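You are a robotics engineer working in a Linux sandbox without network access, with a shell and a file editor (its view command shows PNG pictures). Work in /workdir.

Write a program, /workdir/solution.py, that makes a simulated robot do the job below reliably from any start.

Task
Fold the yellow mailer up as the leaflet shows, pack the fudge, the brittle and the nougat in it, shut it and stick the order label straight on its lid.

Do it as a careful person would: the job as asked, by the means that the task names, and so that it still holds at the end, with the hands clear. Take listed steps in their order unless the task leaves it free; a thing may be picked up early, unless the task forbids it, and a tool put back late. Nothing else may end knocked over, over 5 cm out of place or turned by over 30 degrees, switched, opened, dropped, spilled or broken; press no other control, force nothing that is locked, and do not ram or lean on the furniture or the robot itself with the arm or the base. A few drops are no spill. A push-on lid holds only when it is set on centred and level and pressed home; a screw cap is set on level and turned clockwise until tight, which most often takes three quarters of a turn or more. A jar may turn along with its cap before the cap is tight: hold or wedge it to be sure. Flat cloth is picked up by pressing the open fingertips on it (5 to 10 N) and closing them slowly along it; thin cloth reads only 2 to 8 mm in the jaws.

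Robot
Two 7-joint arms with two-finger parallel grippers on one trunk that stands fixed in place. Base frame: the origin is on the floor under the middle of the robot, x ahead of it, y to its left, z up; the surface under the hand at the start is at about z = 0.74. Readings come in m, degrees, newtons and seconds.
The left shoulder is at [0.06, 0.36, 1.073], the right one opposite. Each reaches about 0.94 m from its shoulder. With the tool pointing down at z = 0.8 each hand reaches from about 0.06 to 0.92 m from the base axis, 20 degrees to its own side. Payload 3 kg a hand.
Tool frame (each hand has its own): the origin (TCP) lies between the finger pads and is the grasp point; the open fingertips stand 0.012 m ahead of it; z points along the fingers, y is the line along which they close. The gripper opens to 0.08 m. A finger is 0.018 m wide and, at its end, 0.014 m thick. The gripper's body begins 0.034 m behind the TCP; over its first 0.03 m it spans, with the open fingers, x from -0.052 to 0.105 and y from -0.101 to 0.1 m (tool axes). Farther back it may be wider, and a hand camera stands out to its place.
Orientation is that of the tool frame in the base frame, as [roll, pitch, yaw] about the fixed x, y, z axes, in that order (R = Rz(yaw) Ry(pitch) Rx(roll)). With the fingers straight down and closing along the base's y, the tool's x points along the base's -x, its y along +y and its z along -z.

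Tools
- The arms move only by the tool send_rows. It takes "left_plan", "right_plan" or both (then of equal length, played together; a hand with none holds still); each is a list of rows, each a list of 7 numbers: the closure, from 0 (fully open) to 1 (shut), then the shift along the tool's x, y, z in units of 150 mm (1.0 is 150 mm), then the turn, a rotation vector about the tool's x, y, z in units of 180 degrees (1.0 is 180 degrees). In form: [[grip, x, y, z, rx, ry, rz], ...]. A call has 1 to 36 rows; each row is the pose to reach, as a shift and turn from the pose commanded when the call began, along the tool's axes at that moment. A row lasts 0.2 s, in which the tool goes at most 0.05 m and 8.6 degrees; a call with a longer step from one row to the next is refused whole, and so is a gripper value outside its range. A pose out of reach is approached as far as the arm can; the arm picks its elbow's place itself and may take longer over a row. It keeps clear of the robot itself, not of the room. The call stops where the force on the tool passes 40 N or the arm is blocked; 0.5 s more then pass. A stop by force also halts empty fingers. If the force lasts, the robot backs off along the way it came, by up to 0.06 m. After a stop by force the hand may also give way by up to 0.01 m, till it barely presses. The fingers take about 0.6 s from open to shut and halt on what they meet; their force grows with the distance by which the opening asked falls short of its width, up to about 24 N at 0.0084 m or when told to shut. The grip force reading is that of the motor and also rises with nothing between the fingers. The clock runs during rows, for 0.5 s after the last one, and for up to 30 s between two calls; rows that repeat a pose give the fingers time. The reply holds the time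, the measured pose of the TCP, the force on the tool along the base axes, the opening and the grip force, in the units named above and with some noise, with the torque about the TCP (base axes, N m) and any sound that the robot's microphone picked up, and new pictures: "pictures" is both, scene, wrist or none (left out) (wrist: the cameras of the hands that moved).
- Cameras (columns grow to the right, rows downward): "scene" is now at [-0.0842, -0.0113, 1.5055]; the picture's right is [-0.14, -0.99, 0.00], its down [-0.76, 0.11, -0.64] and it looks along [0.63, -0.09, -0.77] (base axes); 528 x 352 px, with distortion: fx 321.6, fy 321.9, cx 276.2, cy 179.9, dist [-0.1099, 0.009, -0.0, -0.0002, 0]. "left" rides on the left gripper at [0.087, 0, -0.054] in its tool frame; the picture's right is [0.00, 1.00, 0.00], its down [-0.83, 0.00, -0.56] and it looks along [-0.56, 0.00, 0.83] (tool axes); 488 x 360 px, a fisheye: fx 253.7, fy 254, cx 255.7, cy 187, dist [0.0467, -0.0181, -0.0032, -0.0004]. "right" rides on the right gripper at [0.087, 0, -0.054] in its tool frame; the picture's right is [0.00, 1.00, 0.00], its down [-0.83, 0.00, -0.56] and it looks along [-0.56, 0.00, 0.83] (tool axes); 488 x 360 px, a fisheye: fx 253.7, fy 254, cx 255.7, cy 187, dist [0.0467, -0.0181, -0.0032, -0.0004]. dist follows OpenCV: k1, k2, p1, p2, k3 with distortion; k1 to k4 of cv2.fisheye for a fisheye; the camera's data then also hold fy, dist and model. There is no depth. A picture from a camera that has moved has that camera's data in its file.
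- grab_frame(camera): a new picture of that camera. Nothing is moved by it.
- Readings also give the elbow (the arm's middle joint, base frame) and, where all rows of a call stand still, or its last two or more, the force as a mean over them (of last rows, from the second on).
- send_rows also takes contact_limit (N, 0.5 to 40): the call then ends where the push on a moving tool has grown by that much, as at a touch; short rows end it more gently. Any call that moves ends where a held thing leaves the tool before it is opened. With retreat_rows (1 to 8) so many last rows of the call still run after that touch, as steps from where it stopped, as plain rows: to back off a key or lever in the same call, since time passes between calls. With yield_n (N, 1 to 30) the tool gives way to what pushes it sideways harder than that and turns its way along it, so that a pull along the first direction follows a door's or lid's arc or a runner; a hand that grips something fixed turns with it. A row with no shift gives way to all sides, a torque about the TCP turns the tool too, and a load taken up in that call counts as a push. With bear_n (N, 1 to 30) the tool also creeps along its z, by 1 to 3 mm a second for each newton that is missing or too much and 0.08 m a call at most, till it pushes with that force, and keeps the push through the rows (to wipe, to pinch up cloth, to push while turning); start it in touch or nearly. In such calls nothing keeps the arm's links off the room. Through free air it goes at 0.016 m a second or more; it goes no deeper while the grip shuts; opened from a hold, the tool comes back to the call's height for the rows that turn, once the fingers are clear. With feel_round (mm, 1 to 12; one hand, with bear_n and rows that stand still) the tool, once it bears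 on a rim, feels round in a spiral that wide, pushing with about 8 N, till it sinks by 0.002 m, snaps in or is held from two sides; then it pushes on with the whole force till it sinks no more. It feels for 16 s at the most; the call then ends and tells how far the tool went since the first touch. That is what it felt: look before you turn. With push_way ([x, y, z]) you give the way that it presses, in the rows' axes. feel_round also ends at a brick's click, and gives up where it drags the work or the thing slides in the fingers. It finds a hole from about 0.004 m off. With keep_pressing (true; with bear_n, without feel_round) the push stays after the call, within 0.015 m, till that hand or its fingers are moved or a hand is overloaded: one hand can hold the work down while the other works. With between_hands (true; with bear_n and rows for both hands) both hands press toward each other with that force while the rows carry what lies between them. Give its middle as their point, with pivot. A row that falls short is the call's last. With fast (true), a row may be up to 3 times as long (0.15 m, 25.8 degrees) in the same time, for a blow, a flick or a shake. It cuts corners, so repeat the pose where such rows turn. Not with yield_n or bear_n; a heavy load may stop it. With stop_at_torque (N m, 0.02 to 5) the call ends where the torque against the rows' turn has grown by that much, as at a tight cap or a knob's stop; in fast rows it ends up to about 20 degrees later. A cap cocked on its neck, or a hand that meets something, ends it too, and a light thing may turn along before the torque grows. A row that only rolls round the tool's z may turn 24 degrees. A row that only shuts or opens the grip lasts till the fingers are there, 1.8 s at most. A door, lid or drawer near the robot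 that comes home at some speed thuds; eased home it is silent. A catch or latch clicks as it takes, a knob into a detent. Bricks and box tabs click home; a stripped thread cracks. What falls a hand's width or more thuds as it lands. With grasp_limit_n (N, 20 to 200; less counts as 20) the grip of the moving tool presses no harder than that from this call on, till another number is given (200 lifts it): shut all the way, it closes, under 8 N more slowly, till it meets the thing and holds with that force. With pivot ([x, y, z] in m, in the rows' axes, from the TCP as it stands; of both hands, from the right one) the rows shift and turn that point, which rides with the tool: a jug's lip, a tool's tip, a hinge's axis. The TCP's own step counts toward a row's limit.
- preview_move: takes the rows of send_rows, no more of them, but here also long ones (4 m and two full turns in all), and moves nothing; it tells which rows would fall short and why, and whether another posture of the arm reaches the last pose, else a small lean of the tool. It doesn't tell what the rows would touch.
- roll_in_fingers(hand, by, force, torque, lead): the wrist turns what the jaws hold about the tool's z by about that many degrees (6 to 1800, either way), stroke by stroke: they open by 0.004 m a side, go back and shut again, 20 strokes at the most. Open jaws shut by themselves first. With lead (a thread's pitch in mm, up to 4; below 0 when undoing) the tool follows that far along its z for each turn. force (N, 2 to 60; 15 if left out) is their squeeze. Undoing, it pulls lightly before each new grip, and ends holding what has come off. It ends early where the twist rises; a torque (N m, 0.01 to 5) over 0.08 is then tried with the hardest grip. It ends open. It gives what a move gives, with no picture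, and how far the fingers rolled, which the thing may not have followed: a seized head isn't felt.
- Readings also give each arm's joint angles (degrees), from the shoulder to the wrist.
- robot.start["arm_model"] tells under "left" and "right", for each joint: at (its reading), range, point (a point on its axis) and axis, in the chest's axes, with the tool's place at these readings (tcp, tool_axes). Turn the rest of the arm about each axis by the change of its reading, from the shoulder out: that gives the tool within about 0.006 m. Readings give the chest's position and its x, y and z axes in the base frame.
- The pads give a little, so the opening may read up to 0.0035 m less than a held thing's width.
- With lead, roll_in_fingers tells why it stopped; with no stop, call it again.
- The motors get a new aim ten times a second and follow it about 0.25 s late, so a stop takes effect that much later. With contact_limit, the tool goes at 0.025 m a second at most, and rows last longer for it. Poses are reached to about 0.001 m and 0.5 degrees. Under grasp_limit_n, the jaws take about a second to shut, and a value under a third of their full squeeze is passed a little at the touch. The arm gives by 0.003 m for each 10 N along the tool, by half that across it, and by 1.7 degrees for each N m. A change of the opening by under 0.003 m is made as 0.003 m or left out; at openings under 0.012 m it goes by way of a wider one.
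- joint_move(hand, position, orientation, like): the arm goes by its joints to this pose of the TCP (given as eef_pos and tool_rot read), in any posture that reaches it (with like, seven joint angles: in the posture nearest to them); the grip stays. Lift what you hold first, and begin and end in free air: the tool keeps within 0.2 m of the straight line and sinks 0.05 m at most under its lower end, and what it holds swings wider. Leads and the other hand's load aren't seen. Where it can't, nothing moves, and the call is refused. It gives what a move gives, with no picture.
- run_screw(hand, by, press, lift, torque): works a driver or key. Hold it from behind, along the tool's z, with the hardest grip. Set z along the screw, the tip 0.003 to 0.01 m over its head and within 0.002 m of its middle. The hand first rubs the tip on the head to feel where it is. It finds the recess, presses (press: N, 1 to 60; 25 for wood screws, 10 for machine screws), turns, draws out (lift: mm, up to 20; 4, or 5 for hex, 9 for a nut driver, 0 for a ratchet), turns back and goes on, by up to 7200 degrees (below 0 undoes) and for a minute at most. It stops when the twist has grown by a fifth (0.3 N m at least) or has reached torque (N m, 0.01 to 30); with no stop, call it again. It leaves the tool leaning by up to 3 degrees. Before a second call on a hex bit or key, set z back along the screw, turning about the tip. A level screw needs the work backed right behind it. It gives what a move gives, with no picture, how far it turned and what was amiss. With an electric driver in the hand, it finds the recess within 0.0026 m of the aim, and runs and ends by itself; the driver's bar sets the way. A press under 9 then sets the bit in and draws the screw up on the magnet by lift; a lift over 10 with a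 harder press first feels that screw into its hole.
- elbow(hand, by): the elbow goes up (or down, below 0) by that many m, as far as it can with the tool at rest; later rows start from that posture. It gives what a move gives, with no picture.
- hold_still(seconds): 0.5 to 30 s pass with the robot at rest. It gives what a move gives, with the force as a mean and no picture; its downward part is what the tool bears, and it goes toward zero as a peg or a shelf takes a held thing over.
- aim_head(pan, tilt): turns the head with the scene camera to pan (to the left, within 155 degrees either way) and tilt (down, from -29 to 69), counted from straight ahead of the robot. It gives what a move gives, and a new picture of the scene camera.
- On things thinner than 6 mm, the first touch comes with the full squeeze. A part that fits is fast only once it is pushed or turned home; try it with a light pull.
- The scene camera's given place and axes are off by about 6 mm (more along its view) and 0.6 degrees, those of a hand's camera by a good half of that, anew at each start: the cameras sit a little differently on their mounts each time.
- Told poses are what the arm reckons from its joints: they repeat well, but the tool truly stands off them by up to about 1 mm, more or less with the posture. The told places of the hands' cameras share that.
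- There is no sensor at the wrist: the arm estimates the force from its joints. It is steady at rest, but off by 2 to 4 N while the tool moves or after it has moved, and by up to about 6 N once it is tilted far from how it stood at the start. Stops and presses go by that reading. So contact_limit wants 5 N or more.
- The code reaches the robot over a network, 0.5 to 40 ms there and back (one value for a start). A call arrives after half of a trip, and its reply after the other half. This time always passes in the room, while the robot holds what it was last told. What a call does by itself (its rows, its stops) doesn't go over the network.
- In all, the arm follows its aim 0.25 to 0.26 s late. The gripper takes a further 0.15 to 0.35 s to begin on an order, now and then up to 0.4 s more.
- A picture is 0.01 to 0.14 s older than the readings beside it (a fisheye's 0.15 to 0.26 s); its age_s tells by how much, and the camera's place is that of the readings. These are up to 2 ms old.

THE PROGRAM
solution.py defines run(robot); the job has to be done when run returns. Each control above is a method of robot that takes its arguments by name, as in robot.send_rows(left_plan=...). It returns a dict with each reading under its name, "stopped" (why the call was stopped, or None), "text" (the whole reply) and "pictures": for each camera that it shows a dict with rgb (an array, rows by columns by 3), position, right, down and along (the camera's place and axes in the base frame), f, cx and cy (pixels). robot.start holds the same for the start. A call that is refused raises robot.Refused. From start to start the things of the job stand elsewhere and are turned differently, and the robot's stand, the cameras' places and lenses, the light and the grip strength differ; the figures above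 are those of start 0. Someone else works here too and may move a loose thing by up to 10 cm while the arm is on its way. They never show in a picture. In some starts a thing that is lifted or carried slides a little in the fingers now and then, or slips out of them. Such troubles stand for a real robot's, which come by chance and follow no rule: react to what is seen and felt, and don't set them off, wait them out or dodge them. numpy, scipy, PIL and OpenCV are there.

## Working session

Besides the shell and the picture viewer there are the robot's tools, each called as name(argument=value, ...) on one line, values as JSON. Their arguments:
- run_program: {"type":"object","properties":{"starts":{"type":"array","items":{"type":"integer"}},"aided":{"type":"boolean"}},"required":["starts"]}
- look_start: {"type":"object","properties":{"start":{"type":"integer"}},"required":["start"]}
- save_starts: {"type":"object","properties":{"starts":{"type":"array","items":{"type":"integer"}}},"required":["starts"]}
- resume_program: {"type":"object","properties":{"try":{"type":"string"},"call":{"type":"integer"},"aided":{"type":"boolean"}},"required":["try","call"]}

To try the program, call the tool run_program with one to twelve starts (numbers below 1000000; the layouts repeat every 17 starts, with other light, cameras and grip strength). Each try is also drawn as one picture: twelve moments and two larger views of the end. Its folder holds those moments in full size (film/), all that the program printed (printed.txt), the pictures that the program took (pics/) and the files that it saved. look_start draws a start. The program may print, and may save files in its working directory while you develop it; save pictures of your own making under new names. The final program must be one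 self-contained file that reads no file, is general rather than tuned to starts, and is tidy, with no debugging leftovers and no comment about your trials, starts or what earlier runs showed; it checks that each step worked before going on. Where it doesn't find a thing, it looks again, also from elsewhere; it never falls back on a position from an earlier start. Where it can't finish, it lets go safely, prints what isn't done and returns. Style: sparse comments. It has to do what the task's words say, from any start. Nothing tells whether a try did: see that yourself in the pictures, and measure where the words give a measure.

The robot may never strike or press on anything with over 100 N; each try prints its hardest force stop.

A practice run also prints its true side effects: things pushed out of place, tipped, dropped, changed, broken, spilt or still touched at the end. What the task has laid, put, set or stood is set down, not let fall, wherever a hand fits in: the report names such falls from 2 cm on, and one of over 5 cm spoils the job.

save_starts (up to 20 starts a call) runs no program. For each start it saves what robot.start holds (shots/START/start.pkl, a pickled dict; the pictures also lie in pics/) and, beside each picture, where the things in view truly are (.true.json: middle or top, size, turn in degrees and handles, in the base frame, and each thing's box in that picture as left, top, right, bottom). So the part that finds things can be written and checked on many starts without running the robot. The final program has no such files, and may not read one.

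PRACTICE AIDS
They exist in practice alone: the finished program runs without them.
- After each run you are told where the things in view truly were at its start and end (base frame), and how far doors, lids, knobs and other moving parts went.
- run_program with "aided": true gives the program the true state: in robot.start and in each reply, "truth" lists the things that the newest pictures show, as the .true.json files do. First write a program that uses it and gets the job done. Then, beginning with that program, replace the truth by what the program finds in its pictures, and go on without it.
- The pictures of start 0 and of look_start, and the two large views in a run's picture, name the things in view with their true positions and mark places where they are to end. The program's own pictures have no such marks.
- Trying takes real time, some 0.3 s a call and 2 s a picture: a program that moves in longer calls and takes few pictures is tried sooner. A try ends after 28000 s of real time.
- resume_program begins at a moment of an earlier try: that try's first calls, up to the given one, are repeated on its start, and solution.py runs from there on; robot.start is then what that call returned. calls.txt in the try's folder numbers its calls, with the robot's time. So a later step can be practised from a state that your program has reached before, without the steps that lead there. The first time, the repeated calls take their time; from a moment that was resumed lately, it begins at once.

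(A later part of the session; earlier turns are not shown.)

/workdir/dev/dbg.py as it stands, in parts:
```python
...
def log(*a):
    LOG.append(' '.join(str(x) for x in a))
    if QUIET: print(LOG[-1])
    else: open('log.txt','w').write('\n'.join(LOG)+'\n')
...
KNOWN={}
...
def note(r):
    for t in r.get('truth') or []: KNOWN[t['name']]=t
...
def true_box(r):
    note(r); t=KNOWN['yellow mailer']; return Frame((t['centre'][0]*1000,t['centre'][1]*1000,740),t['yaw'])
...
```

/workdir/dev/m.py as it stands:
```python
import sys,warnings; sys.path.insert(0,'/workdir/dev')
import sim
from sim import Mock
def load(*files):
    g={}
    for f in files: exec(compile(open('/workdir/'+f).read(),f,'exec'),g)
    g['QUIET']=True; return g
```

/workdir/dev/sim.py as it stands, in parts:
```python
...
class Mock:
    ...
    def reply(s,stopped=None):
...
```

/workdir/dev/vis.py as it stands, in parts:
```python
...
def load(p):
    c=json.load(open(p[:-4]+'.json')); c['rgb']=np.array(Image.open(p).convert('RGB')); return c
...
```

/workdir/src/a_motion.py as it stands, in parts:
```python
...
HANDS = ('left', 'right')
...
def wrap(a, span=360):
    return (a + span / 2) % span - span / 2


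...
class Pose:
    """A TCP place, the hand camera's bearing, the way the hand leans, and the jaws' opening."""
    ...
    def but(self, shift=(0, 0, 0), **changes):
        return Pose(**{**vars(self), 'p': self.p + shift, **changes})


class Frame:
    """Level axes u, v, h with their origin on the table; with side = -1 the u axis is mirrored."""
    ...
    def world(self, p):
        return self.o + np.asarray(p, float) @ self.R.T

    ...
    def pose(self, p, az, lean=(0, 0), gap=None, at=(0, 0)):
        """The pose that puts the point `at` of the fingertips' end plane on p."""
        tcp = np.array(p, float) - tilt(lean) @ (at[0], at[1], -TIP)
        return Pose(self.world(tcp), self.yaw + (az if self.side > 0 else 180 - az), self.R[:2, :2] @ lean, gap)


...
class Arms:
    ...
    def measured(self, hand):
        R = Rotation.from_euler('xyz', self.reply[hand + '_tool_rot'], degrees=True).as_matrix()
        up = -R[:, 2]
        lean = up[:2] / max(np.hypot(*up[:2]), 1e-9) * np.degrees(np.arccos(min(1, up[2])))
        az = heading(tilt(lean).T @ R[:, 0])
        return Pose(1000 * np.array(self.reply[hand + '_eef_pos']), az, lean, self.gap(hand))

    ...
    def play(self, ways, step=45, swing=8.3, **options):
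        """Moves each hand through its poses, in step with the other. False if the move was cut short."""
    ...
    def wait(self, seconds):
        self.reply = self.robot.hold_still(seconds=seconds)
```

View /workdir/v/a.png

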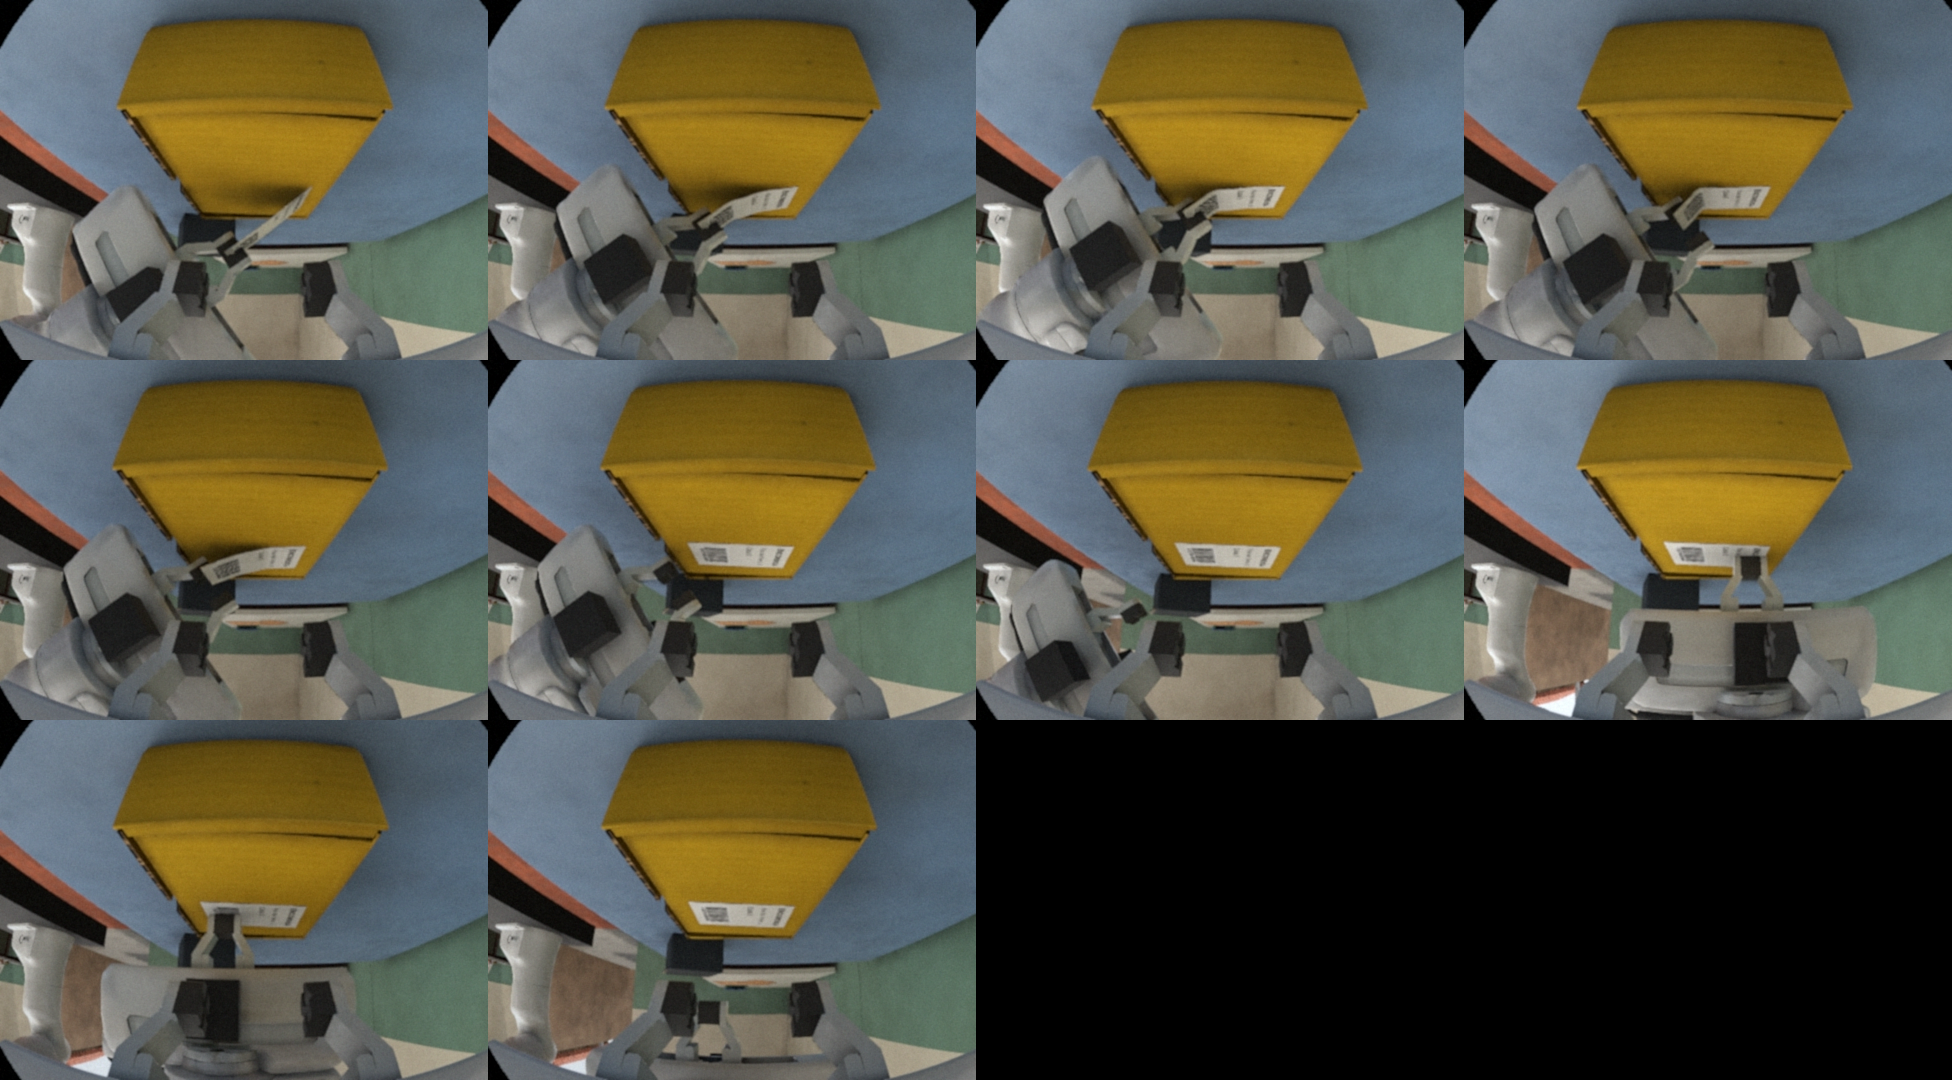

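```bash
cd /workdir; cat dev/kin.py dev/o1.py dev/vis.py; sed -n 1,60p dev/sim.py | cut -c1-220; python - <<'E'
import pickle,numpy as np
s=pickle.load(open('shots/0/start.pkl','rb')); print(s.keys()); m=s['arm_model']
for k,v in m['left'].items(): print(k,v)
E
```

```text
from m import *
import numpy as np, mujoco
from scipy.spatial.transform import Rotation as Rot
from scipy.optimize import differential_evolution
class Kin:
    def __init__(s,**k):
        s.r=Mock(centre=(.62,0),yaw=-90,feeder=(.6,-.9,0),**k); s.m,s.d=s.r.m,s.r.d; s.d.qpos[:7]=s.m.qpos0[:7]
        s.panels=list(sim.D)+['table']
    def angles(s,**A):
        for n,a in zip(s.r.J,s.r.adr): s.d.qpos[a]=np.radians(A.get(''.join(w[0] for w in n.split()),0))
    def put(s,h,P):
        a=s.m.joint(h+'0').qposadr[0]; s.d.qpos[a:a+3]=P.p/1000; s.d.qpos[a+3:a+7]=Rot.from_matrix(P.R).as_quat()[[3,0,1,2]]; s.d.qpos[a+7:a+9]=P.gap/2000
    def dist(s,A,Bs,skip=()):
        mujoco.mj_kinematics(s.m,s.d); out=[]
        for a in A:
            for b in Bs:
                if (a,b) in skip: continue
                x=mujoco.mj_geomDistance(s.m,s.d,s.m.geom(a).id,s.m.geom(b).id,.03,None)
                if x<.03: out.append((round(x*1000,1),a,b))
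        return sorted(out) or [(30,'','')]
def parts(h,names='body box cam bracket mounta mountb diaga diagb tipa tipb'): return [h+'.'+n for n in names.split()]
from kin import *
g=load('src/a_motion.py','dev/dbg.py','dev/g1.py'); globals().update({k:v for k,v in g.items() if k[0]!='_'})
K=Kin(); G=Frame((620,0,740),-90); K.put('left',clamp(G,-1,26,3))
obst=['table','front wall','back wall','lid','right lid wing','right front ear','right outer wall','right inner wall','floor','left.body','left.box']
def clear(x,t,fe):
    r,h,az,out,fore,gap=x; res=[]
    for bw in (86,92):
        K.angles(fw=90,bw=bw,l=7,rbe=t,rfe=fe); K.put('right',ear_pose(G,-1,t,r,h,az,(out,fore),gap))
        res+=K.dist(parts('right'),obst)+[(d+6,a,b) for d,a,b in K.dist(parts('right','body box cam'),['right back ear'])]
    return sorted(res)
for fe in (0,82):
  for t in (-32,0,30,60,100,140):
    top=lambda r: np.interp(r,(29,54),(56.5,41.5))
    f=lambda x: -min(clear(x,t,fe)[0][0],14)+2*max(0,x[1]+9-top(x[0]))+0.01*(abs(x[3])+abs(x[4]))
    o=differential_evolution(f,[(30,50),(14,42),(-110,30) if t>20 else (-40,30),(0,45),(-25,10),(20,78)],maxiter=25,popsize=8,seed=1,polish=False)
    print(fe,t,np.round(o.x).tolist(),clear(o.x,t,fe)[:2])
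import numpy as np, cv2, json
from PIL import Image
def load(p):
    c=json.load(open(p[:-4]+'.json')); c['rgb']=np.array(Image.open(p).convert('RGB')); return c
def project(c,P):
    d=np.asarray(P,float)-np.array(c['position']); x=d@np.array(c['right']); y=d@np.array(c['down']); z=d@np.array(c['along']); k=c['dist']
    if c['model']=='fisheye':
        r=np.hypot(x,y)+1e-12; t=np.arctan2(r,z); td=t*(1+k[0]*t**2+k[1]*t**4+k[2]*t**6+k[3]*t**8)
        u,v=x/r*td,y/r*td; bad=t>1.25
    else:
        a,b=x/z,y/z; r2=a*a+b*b; s=1+k[0]*r2+k[1]*r2**2+k[4]*r2**3
        u=a*s+2*k[2]*a*b+k[3]*(r2+2*a*a); v=b*s+k[2]*(r2+2*b*b)+2*k[3]*a*b; bad=(z<=0)|(r2>2)
    return np.stack([np.where(bad,-99,c['f']*u+c['cx']),np.where(bad,-99,c['fy']*v+c['cy'])],-1)
def rect(c,o,yaw,ur,vr,z,res):
    a=np.radians(yaw); U=np.array([np.cos(a),np.sin(a),0]); V=np.array([-np.sin(a),np.cos(a),0])
    u=np.arange(ur[0],ur[1],res); v=np.arange(vr[1],vr[0],-res)
    P=np.array([o[0],o[1],z])+u[None,:,None]*U+v[:,None,None]*V
    q=project(c,P).astype(np.float32)
    return cv2.remap(c['rgb'],q[...,0],q[...,1],cv2.INTER_CUBIC)
def grid(im,ur,vr,res,st=0.02):
    im=im.copy(); ov=im.copy()
    for u in np.arange(np.ceil(ur[0]/st)*st,ur[1],st):
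        x=int(round((u-ur[0])/res)); cv2.line(ov,(x,0),(x,im.shape[0]),(255,255,255),1); cv2.putText(im,f'{u*1000:.0f}',(x-10,12),0,0.4,(255,255,255)); cv2.putText(ov,f'{u*1000:.0f}',(x-10,12),0,0.4,(255,255,255))
    for v in np.arange(np.ceil(vr[0]/st)*st,vr[1],st):
        y=int(round((vr[1]-v)/res)); cv2.line(ov,(0,y),(im.shape[1],y),(255,255,255),1); cv2.putText(im,f'{v*1000:.0f}',(0,y),0,0.4,(255,255,255)); cv2.putText(ov,f'{v*1000:.0f}',(0,y),0,0.4,(255,255,255))
    return cv2.addWeighted(im,0.75,ov,0.25,0)
"""Rough local stand-in for the robot and the mailer (development only)."""
import numpy as np, mujoco, pickle, cv2, copy
from scipy.spatial.transform import Rotation as Rot
from PIL import Image
S0=pickle.load(open('/workdir/shots/0/start.pkl','rb')); AM=S0['arm_model']
T=1.4
def V(a): return ' '.join(f'{x/1000:.5f}' for x in np.ravel(a))
def fk(h,q):
    a=AM[h]; R=np.eye(3); t=np.array([0,0,1.073]); P=[]; A=[]
    for i in range(7):
        p=np.array(a['point'][i]); ax=np.array(a['axis'][i]); ax=ax/np.linalg.norm(ax)
        P.append(R@p+t); A.append(R@ax)
        r=cv2.Rodrigues(ax*np.radians(q[i]-a['at'][i]))[0]; t=t+R@(p-r@p); R=R@r
    return R@np.array(a['tcp'])+t,R@np.array(a['tool_axes']).T,np.array(P),np.array(A)
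def ik(h,q,p,R,n=2):
    lim=np.array(AM[h]['range'])
    for _ in range(n):
        p0,R0,P,A=fk(h,q); e=np.r_[p-p0,0.3*cv2.Rodrigues(R@R0.T)[0].ravel()]
        J=np.vstack([np.cross(A,p0-P).T,0.3*A.T]); Ji=J.T@np.linalg.inv(J@J.T+1e-5*np.eye(6))
        z=np.zeros(7); z[2]=-0.01*np.radians(q[2]); z+=0.1*np.radians(np.maximum(0,lim[:,0]+15-q)-np.maximum(0,q-lim[:,1]+15))
        q=np.clip(q+np.clip(np.degrees(Ji@e+z-Ji@(J@z)),-8,8),lim[:,0],lim[:,1])
    return q,np.linalg.norm(e)
def caps(h,q):
    p,R,P,A=fk(h,q); z=R[:,2]; w=P[5]; f=-A[4]*np.sign(A[4]@(P[3]-w))*-1
    f=(P[3]-w); f=A[4]*np.sign(A[4]@f); s=A[5]*(1 if h=='left' else 1)*SIDE
    return [(P[0],P[2],65),(P[3]-A[3]*.05,P[3]+A[3]*.05,62),(w+f*.33,w+f*.21,58),(w+f*.2+s*.07,w+s*.085,32),(w-s*.01,w+s*.06,50),(w,p-z*.207,50),(p-z*.21,p-z*.135,47)]
SIDE=1
def prism(name,pts): return f'<mesh name="{name}" vertex="{V([[x,y,z] for x,y in pts for z in (-T,T)])}"/>'
EAR=[(95,62.5),(145,62.5),(149,65),(149,99),(124,114),(95,115.5)]
WING=[(87,120),(100,123),(112,132),(125,150),(135,168),(135,207),(87,224)]
FLAP=[(-81,232.7),(81,232.7),(81,266),(75,279),(62,285.5),(-62,285.5),(-75,279),(-81,266)]
def rect(u0,u1,v0,v1): return [(u0,v0),(u1,v0),(u1,v1),(u0,v1)]
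def mir(P,su,sv): return [(su*u,sv*v) for u,v in P]
def panels():
    D={'floor':(None,None,None,rect(-98.3,98.3,-58.9,58.9),0),
       'front wall':('floor',(0,-58.9),(-1,0),rect(-94.9,94.9,-117.3,-58.9),190),
       'back wall':('floor',(0,58.9),(1,0),rect(-94.9,94.9,58.9,118.4),190),
       'lid':('back wall',(0,118.4),(1,0),rect(-87,87,118.4,232.7),174),
       'tuck flap':('lid',(0,232.7),(1,0),FLAP,162)}
    for n,s in (('left',-1),('right',1)):
        ax=(0,-s)
        D[n+' front ear']=('front wall',(s*94.9,-89),ax,mir(EAR,s,-1),55)
        D[n+' back ear']=('back wall',(s*94.9,89),ax,mir(EAR,s,1),55)
        D[n+' lid wing']=('lid',(s*87,174),ax,mir(WING,s,1),104)
        D[n+' outer wall']=('floor',(s*98.3,0),ax,mir(rect(98.3,157.4,-60,60),s,1),120)
        D[n+' wall top']=(n+' outer wall',(s*157.4,0),ax,mir(rect(157.4,164.1,-56,56),s,1),112)
        D[n+' inner wall']=(n+' wall top',(s*164.1,0),ax,mir([(164.1,-56),(220.5,-53),(220.5,53),(164.1,56)],s,1),112)
    return D
D=panels()
def hand_xml(h,ct,ca):
    g=f'contype="{ct}" conaffinity="{ca}"'; x=''
    for s,n in ((1,'a'),(-1,'b')):
        x+=f'''<body name="{h}{n}" gravcomp="1"><joint name="{h}{n}" type="slide" axis="0 {s} 0" range="-0.0012 0.04" solreflimit=".003 1" solimplimit=".995 .9995 .001" damping="60" armature="0.1"/>
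        <geom name="{h}.tip{n}" type="box" size="{V([8.75,7.25,9.25])}" pos="{V([0,s*7.25,2.75])}" {g} rgba=".15 .15 .15 1" mass=".02"/>
        <geom name="{h}.diag{n}" type="box" size="{V([8.75,3.5,11.75])}" pos="{V([0,s*15.9,-14.15])}" euler="{s*30} 0 0" {g} mass=".01"/>
        <geom name="{h}.mount{n}" type="box" size="{V([11,7.5,10])}" pos="{V([0,s*18.5,-31.5])}" {g} mass=".01"/></body>'''
    return f'''<body name="{h}" gravcomp="1"><inertial pos="0.01 0 -0.05" mass="2" diaginertia=".02 .02 .02"/>
    {''.join(f'<joint name="{h}{i}" type="slide" axis="{a}" stiffness="{k}" damping="150"/>' for i,(a,k) in enumerate((("1 0 0",2200),("0 1 0",2200),("0 0 1",2500))))}
    <joint name="{h}r" type="ball" stiffness="34" damping="1.0"/>
    <geom name="{h}.body" type="mesh" mesh="body" {g}/><geom name="{h}.box" type="box" size="{V([16,18,27])}" pos="{V([-36,0,-72])}" {g} rgba=".2 .2 .2 1"/>
dict_keys(['stopped', 'text', 'time_s', 'left_eef_pos', 'left_tool_rot', 'left_contact_force', 'left_ft_torque', 'left_finger_gap', 'left_grip_force', 'left_joint angles', 'left_elbow', 'right_eef_pos', 'right_tool_rot', 'right_contact_force', 'right_ft_torque', 'right_finger_gap', 'right_grip_force', 'right_joint angles', 'right_elbow', 'chest position', 'chest axes', 'head pan, tilt', 'pictures', 'arm_model'])
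at [18.62, 19.77, 2.6, 104.59, -1.07, 55.65, 21.7]
range [[-164.0, 164.0], [-99.0, 99.0], [-164.0, 164.0], [6.0, 174.0], [-164.0, 164.0], [-33.0, 179.0], [-209.0, 119.0]]
point [[0.06, 0.36, 0.0], [0.06, 0.36, 0.0], [0.1613, 0.3259, 0.2974], [0.2336, 0.2976, 0.2695], [0.5721, 0.1648, 0.121], [0.5721, 0.1648, 0.121], [0.6539, 0.1323, 0.014]]
axis [[0.0, 0.0, -1.0], [0.3193, 0.9477, 0.0], [-0.3205, 0.108, -0.9411], [0.3594, 0.9331, -0.0153], [-0.7674, 0.3048, 0.5641], [0.3692, 0.9294, 0.0], [-0.0002, 0.0, 1.0]]
slides [False, False, False, False, False, False, False]
tcp [0.6539, 0.1323, -0.086]
tool_axes [[-1.0, -0.0006, -0.0002], [-0.0006, 1.0, 0.0], [0.0002, 0.0, -1.0]]
```

View /workdir/v/all.png

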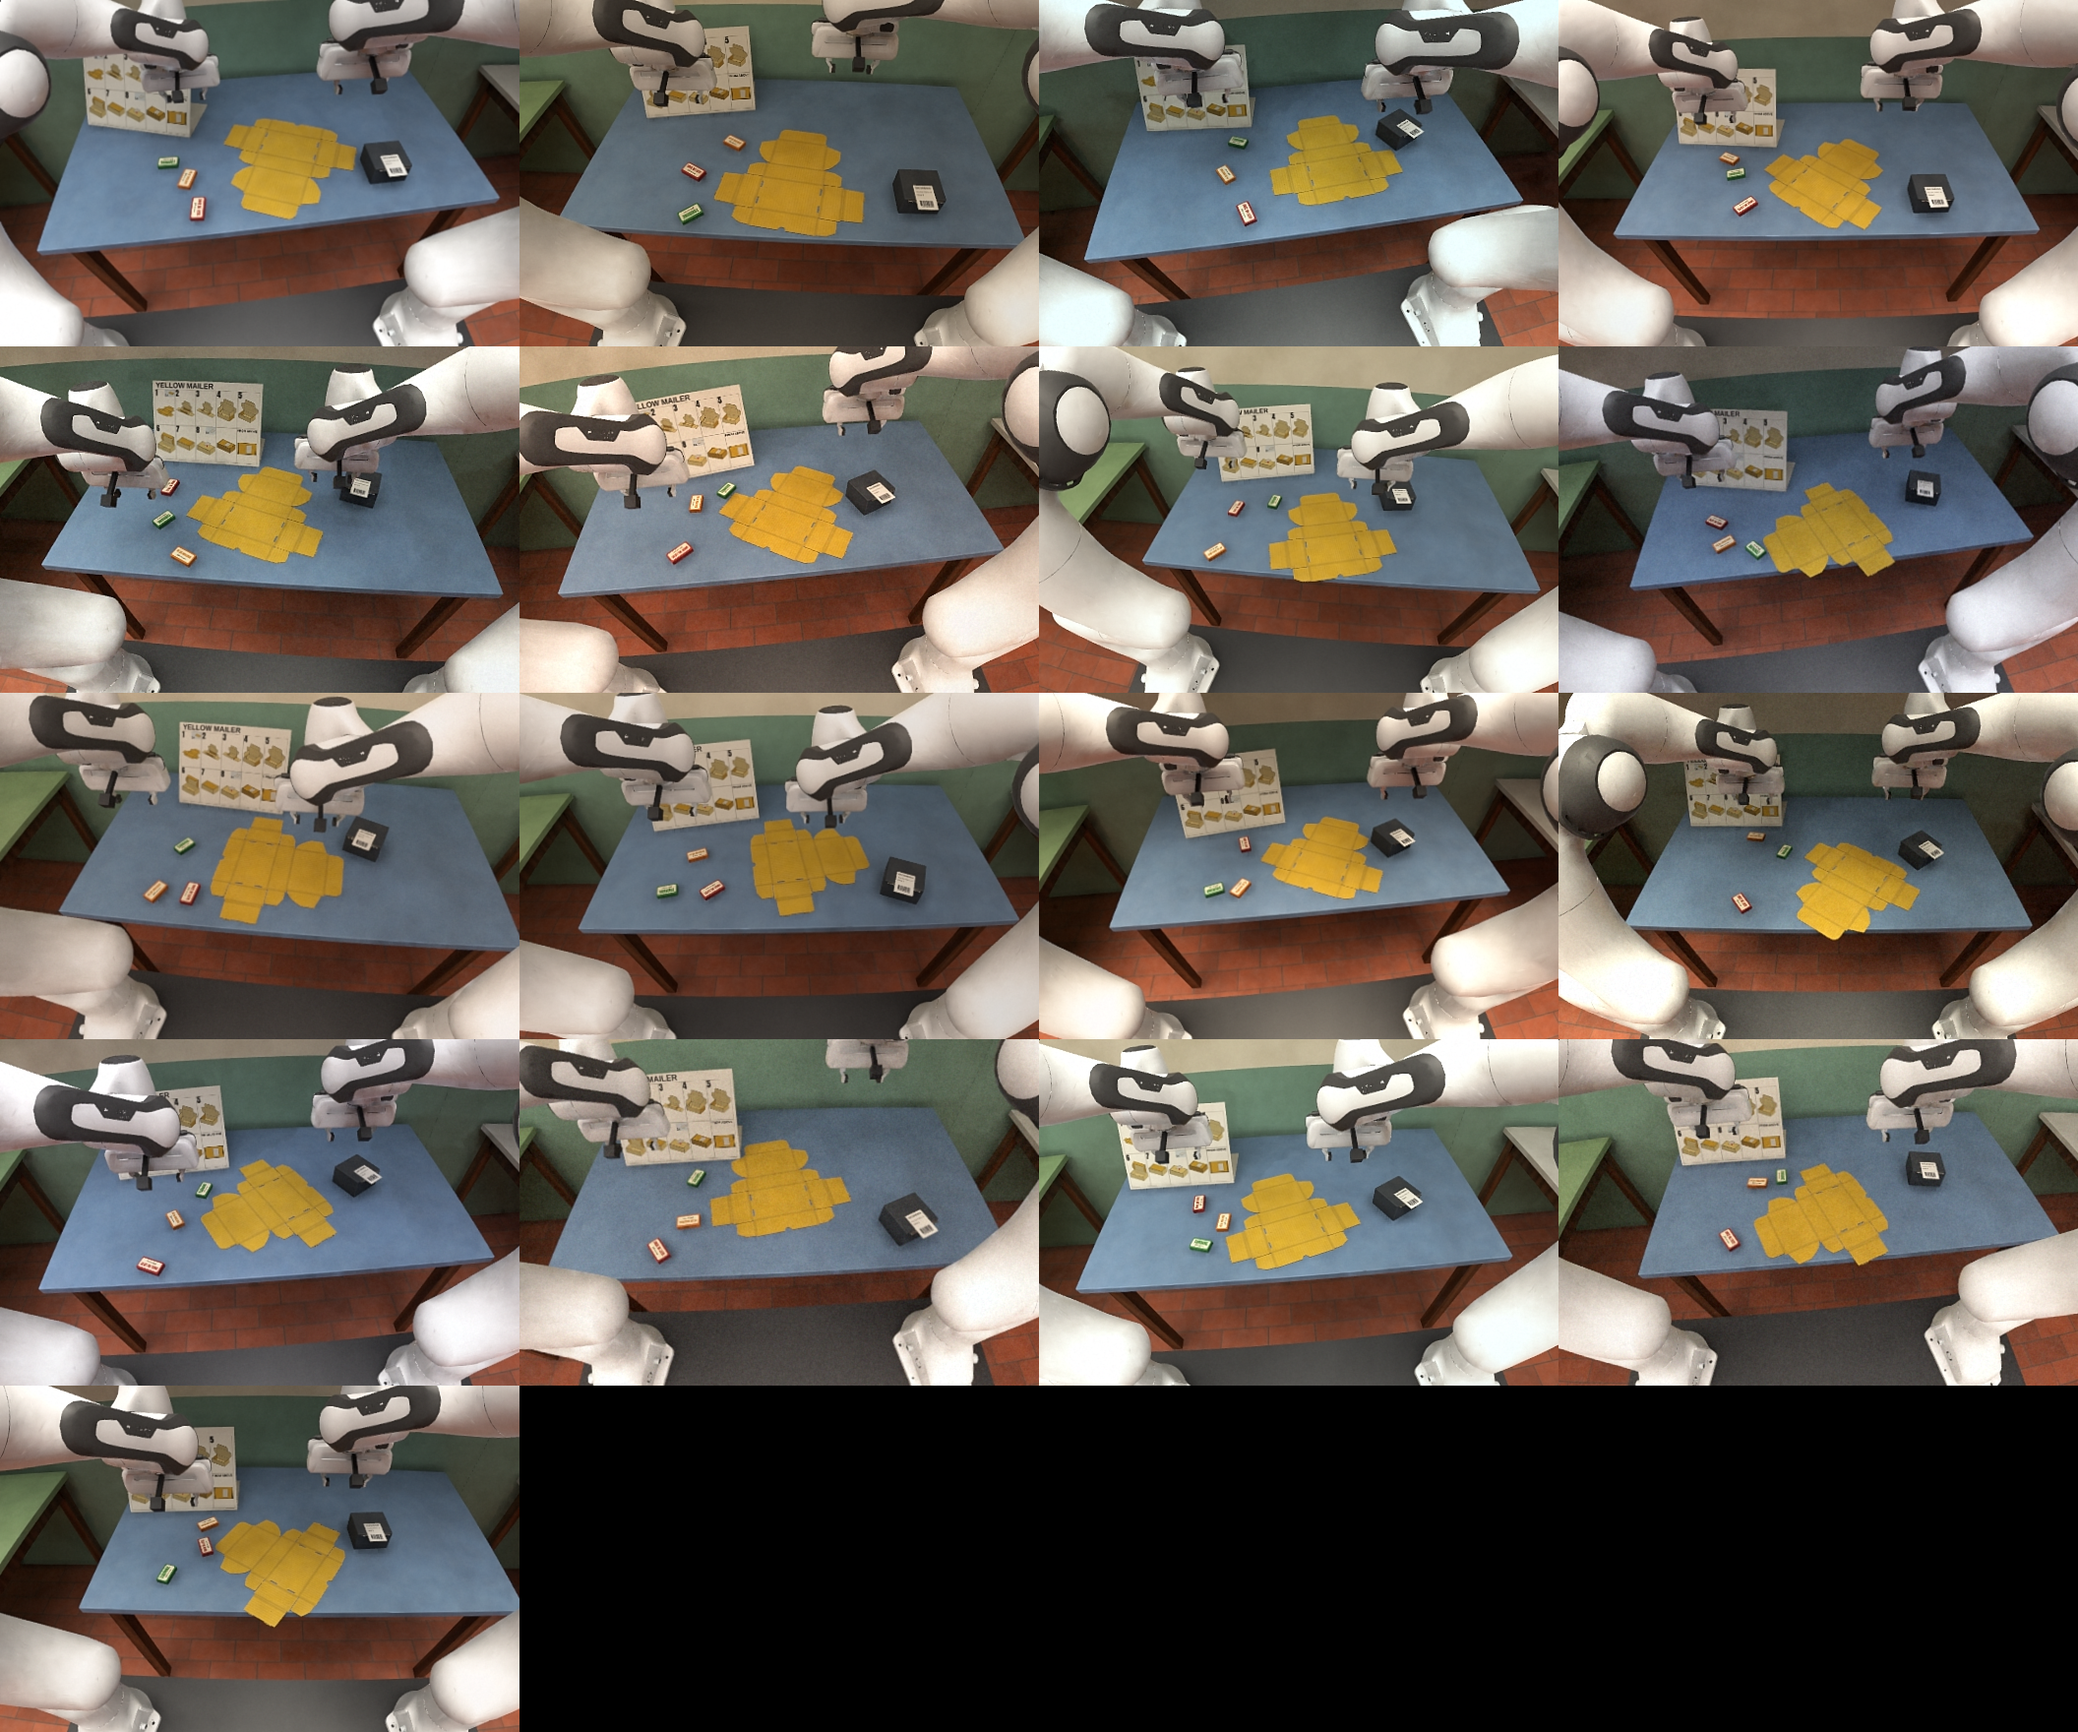

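```bash
cd /workdir; cat > dev/x6.py <<'E'
import pickle, time
def run(robot):
    a = Arms(robot); B = true_box(a.reply); out = []; t0 = time.time()
    def snap(tag, *cams):
        a.wait(0.5)
        for c in cams:
            r = robot.grab_frame(camera=c); note(r); out.append((tag, c, r['pictures'][c], {h: (a.measured(h).p, a.measured(h).R) for h in HANDS}, dict(KNOWN)))
        log(tag, a.reply['time_s'], round(time.time() - t0), a.reply['stopped'], *[np.round(a.measured(h).p - a.aim[h].p, 1) for h in HANDS])
    up = lambda h: a.aim[h].but(p=(*a.aim[h].p[:2], max(a.aim[h].p[2], 1030)))
    a.play({'left': [up('left'), Pose((400, 480, 1030), 180, gap=80)], 'right': [up('right'), Pose((400, -480, 1030), 180, gap=80)]}); snap('clear', 'scene', 'left', 'right')
    c = B.world((0, 48, 0)); x, y = min(c[0], 560), c[1]
    a.play({'left': [Pose((x - 100, y + 150, 980), 170)], 'right': [Pose((x - 100, y - 150, 980), -170)]}); snap('near', 'left', 'right')
    a.play({'left': [Pose((x, y + 130, 950), 90)], 'right': [Pose((x, y - 130, 950), -90)]}); snap('side', 'left', 'right')
    a.play({'left': [Pose((x, y + 140, 1010), 0, (-25, 0))], 'right': [Pose((x, y - 140, 1010), 0, (-25, 0))]}); snap('far', 'left', 'right')
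    t = KNOWN['order label']; F = Frame((t['centre'][0] * 1000, t['centre'][1] * 1000, 740), t['yaw'])
    for n, name in enumerate(('fudge', 'brittle', 'nougat')):
        t = KNOWN[name]; p = np.array(t['centre'][:2]) * 1000; az = 150 + wrap(t['yaw'] - 150, 180)
        a.play({'left': [Pose((*p, 860), az, gap=70)], 'right': [[F.pose((0, -30, 200), -90), F.pose((0, -20, 130), -90), F.pose((0, -70, 130), 0, (0, -54), 30)][n]]}); snap(name, 'left', 'right')
    pickle.dump(out, open('data.pkl', 'wb'))
E
cat src/a_motion.py dev/dbg.py dev/x6.py > solution.py; python - <<'E'
import json,glob
for s in (0,26,43,60):
    t=json.load(open(glob.glob(f'shots/{s}/pics/*scene.true.json')[0]))
    t=t if isinstance(t,list) else t.get('things',t)
    print([ (x['name'],x['centre'],x.get('yaw'),x.get('foot_top_z')) for x in t if x['name'] in('yellow mailer','order label','fudge')])
E
```

```text
[('yellow mailer', [0.667, -0.172, 0.741], 67.0, [0.74, 0.743]), ('fudge', [0.442, 0.135, 0.748], 175.0, [0.74, 0.757]), ('order label', [0.476, -0.45, 0.815], -90.0, [0.815, 0.816])]
[('yellow mailer', [0.629, -0.001, 0.741], -172.0, [0.74, 0.743]), ('fudge', [0.499, 0.239, 0.748], 129.0, [0.74, 0.757]), ('order label', [0.46, -0.359, 0.815], -112.0, [0.815, 0.816])]
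[('yellow mailer', [0.629, -0.001, 0.741], -172.0, [0.74, 0.743]), ('fudge', [0.499, 0.239, 0.748], 129.0, [0.74, 0.757]), ('order label', [0.46, -0.359, 0.815], -112.0, [0.815, 0.816])]
[('yellow mailer', [0.629, -0.001, 0.741], -172.0, [0.74, 0.743]), ('fudge', [0.499, 0.239, 0.748], 129.0, [0.74, 0.757]), ('order label', [0.46, -0.359, 0.815], -112.0, [0.815, 0.816])]
```

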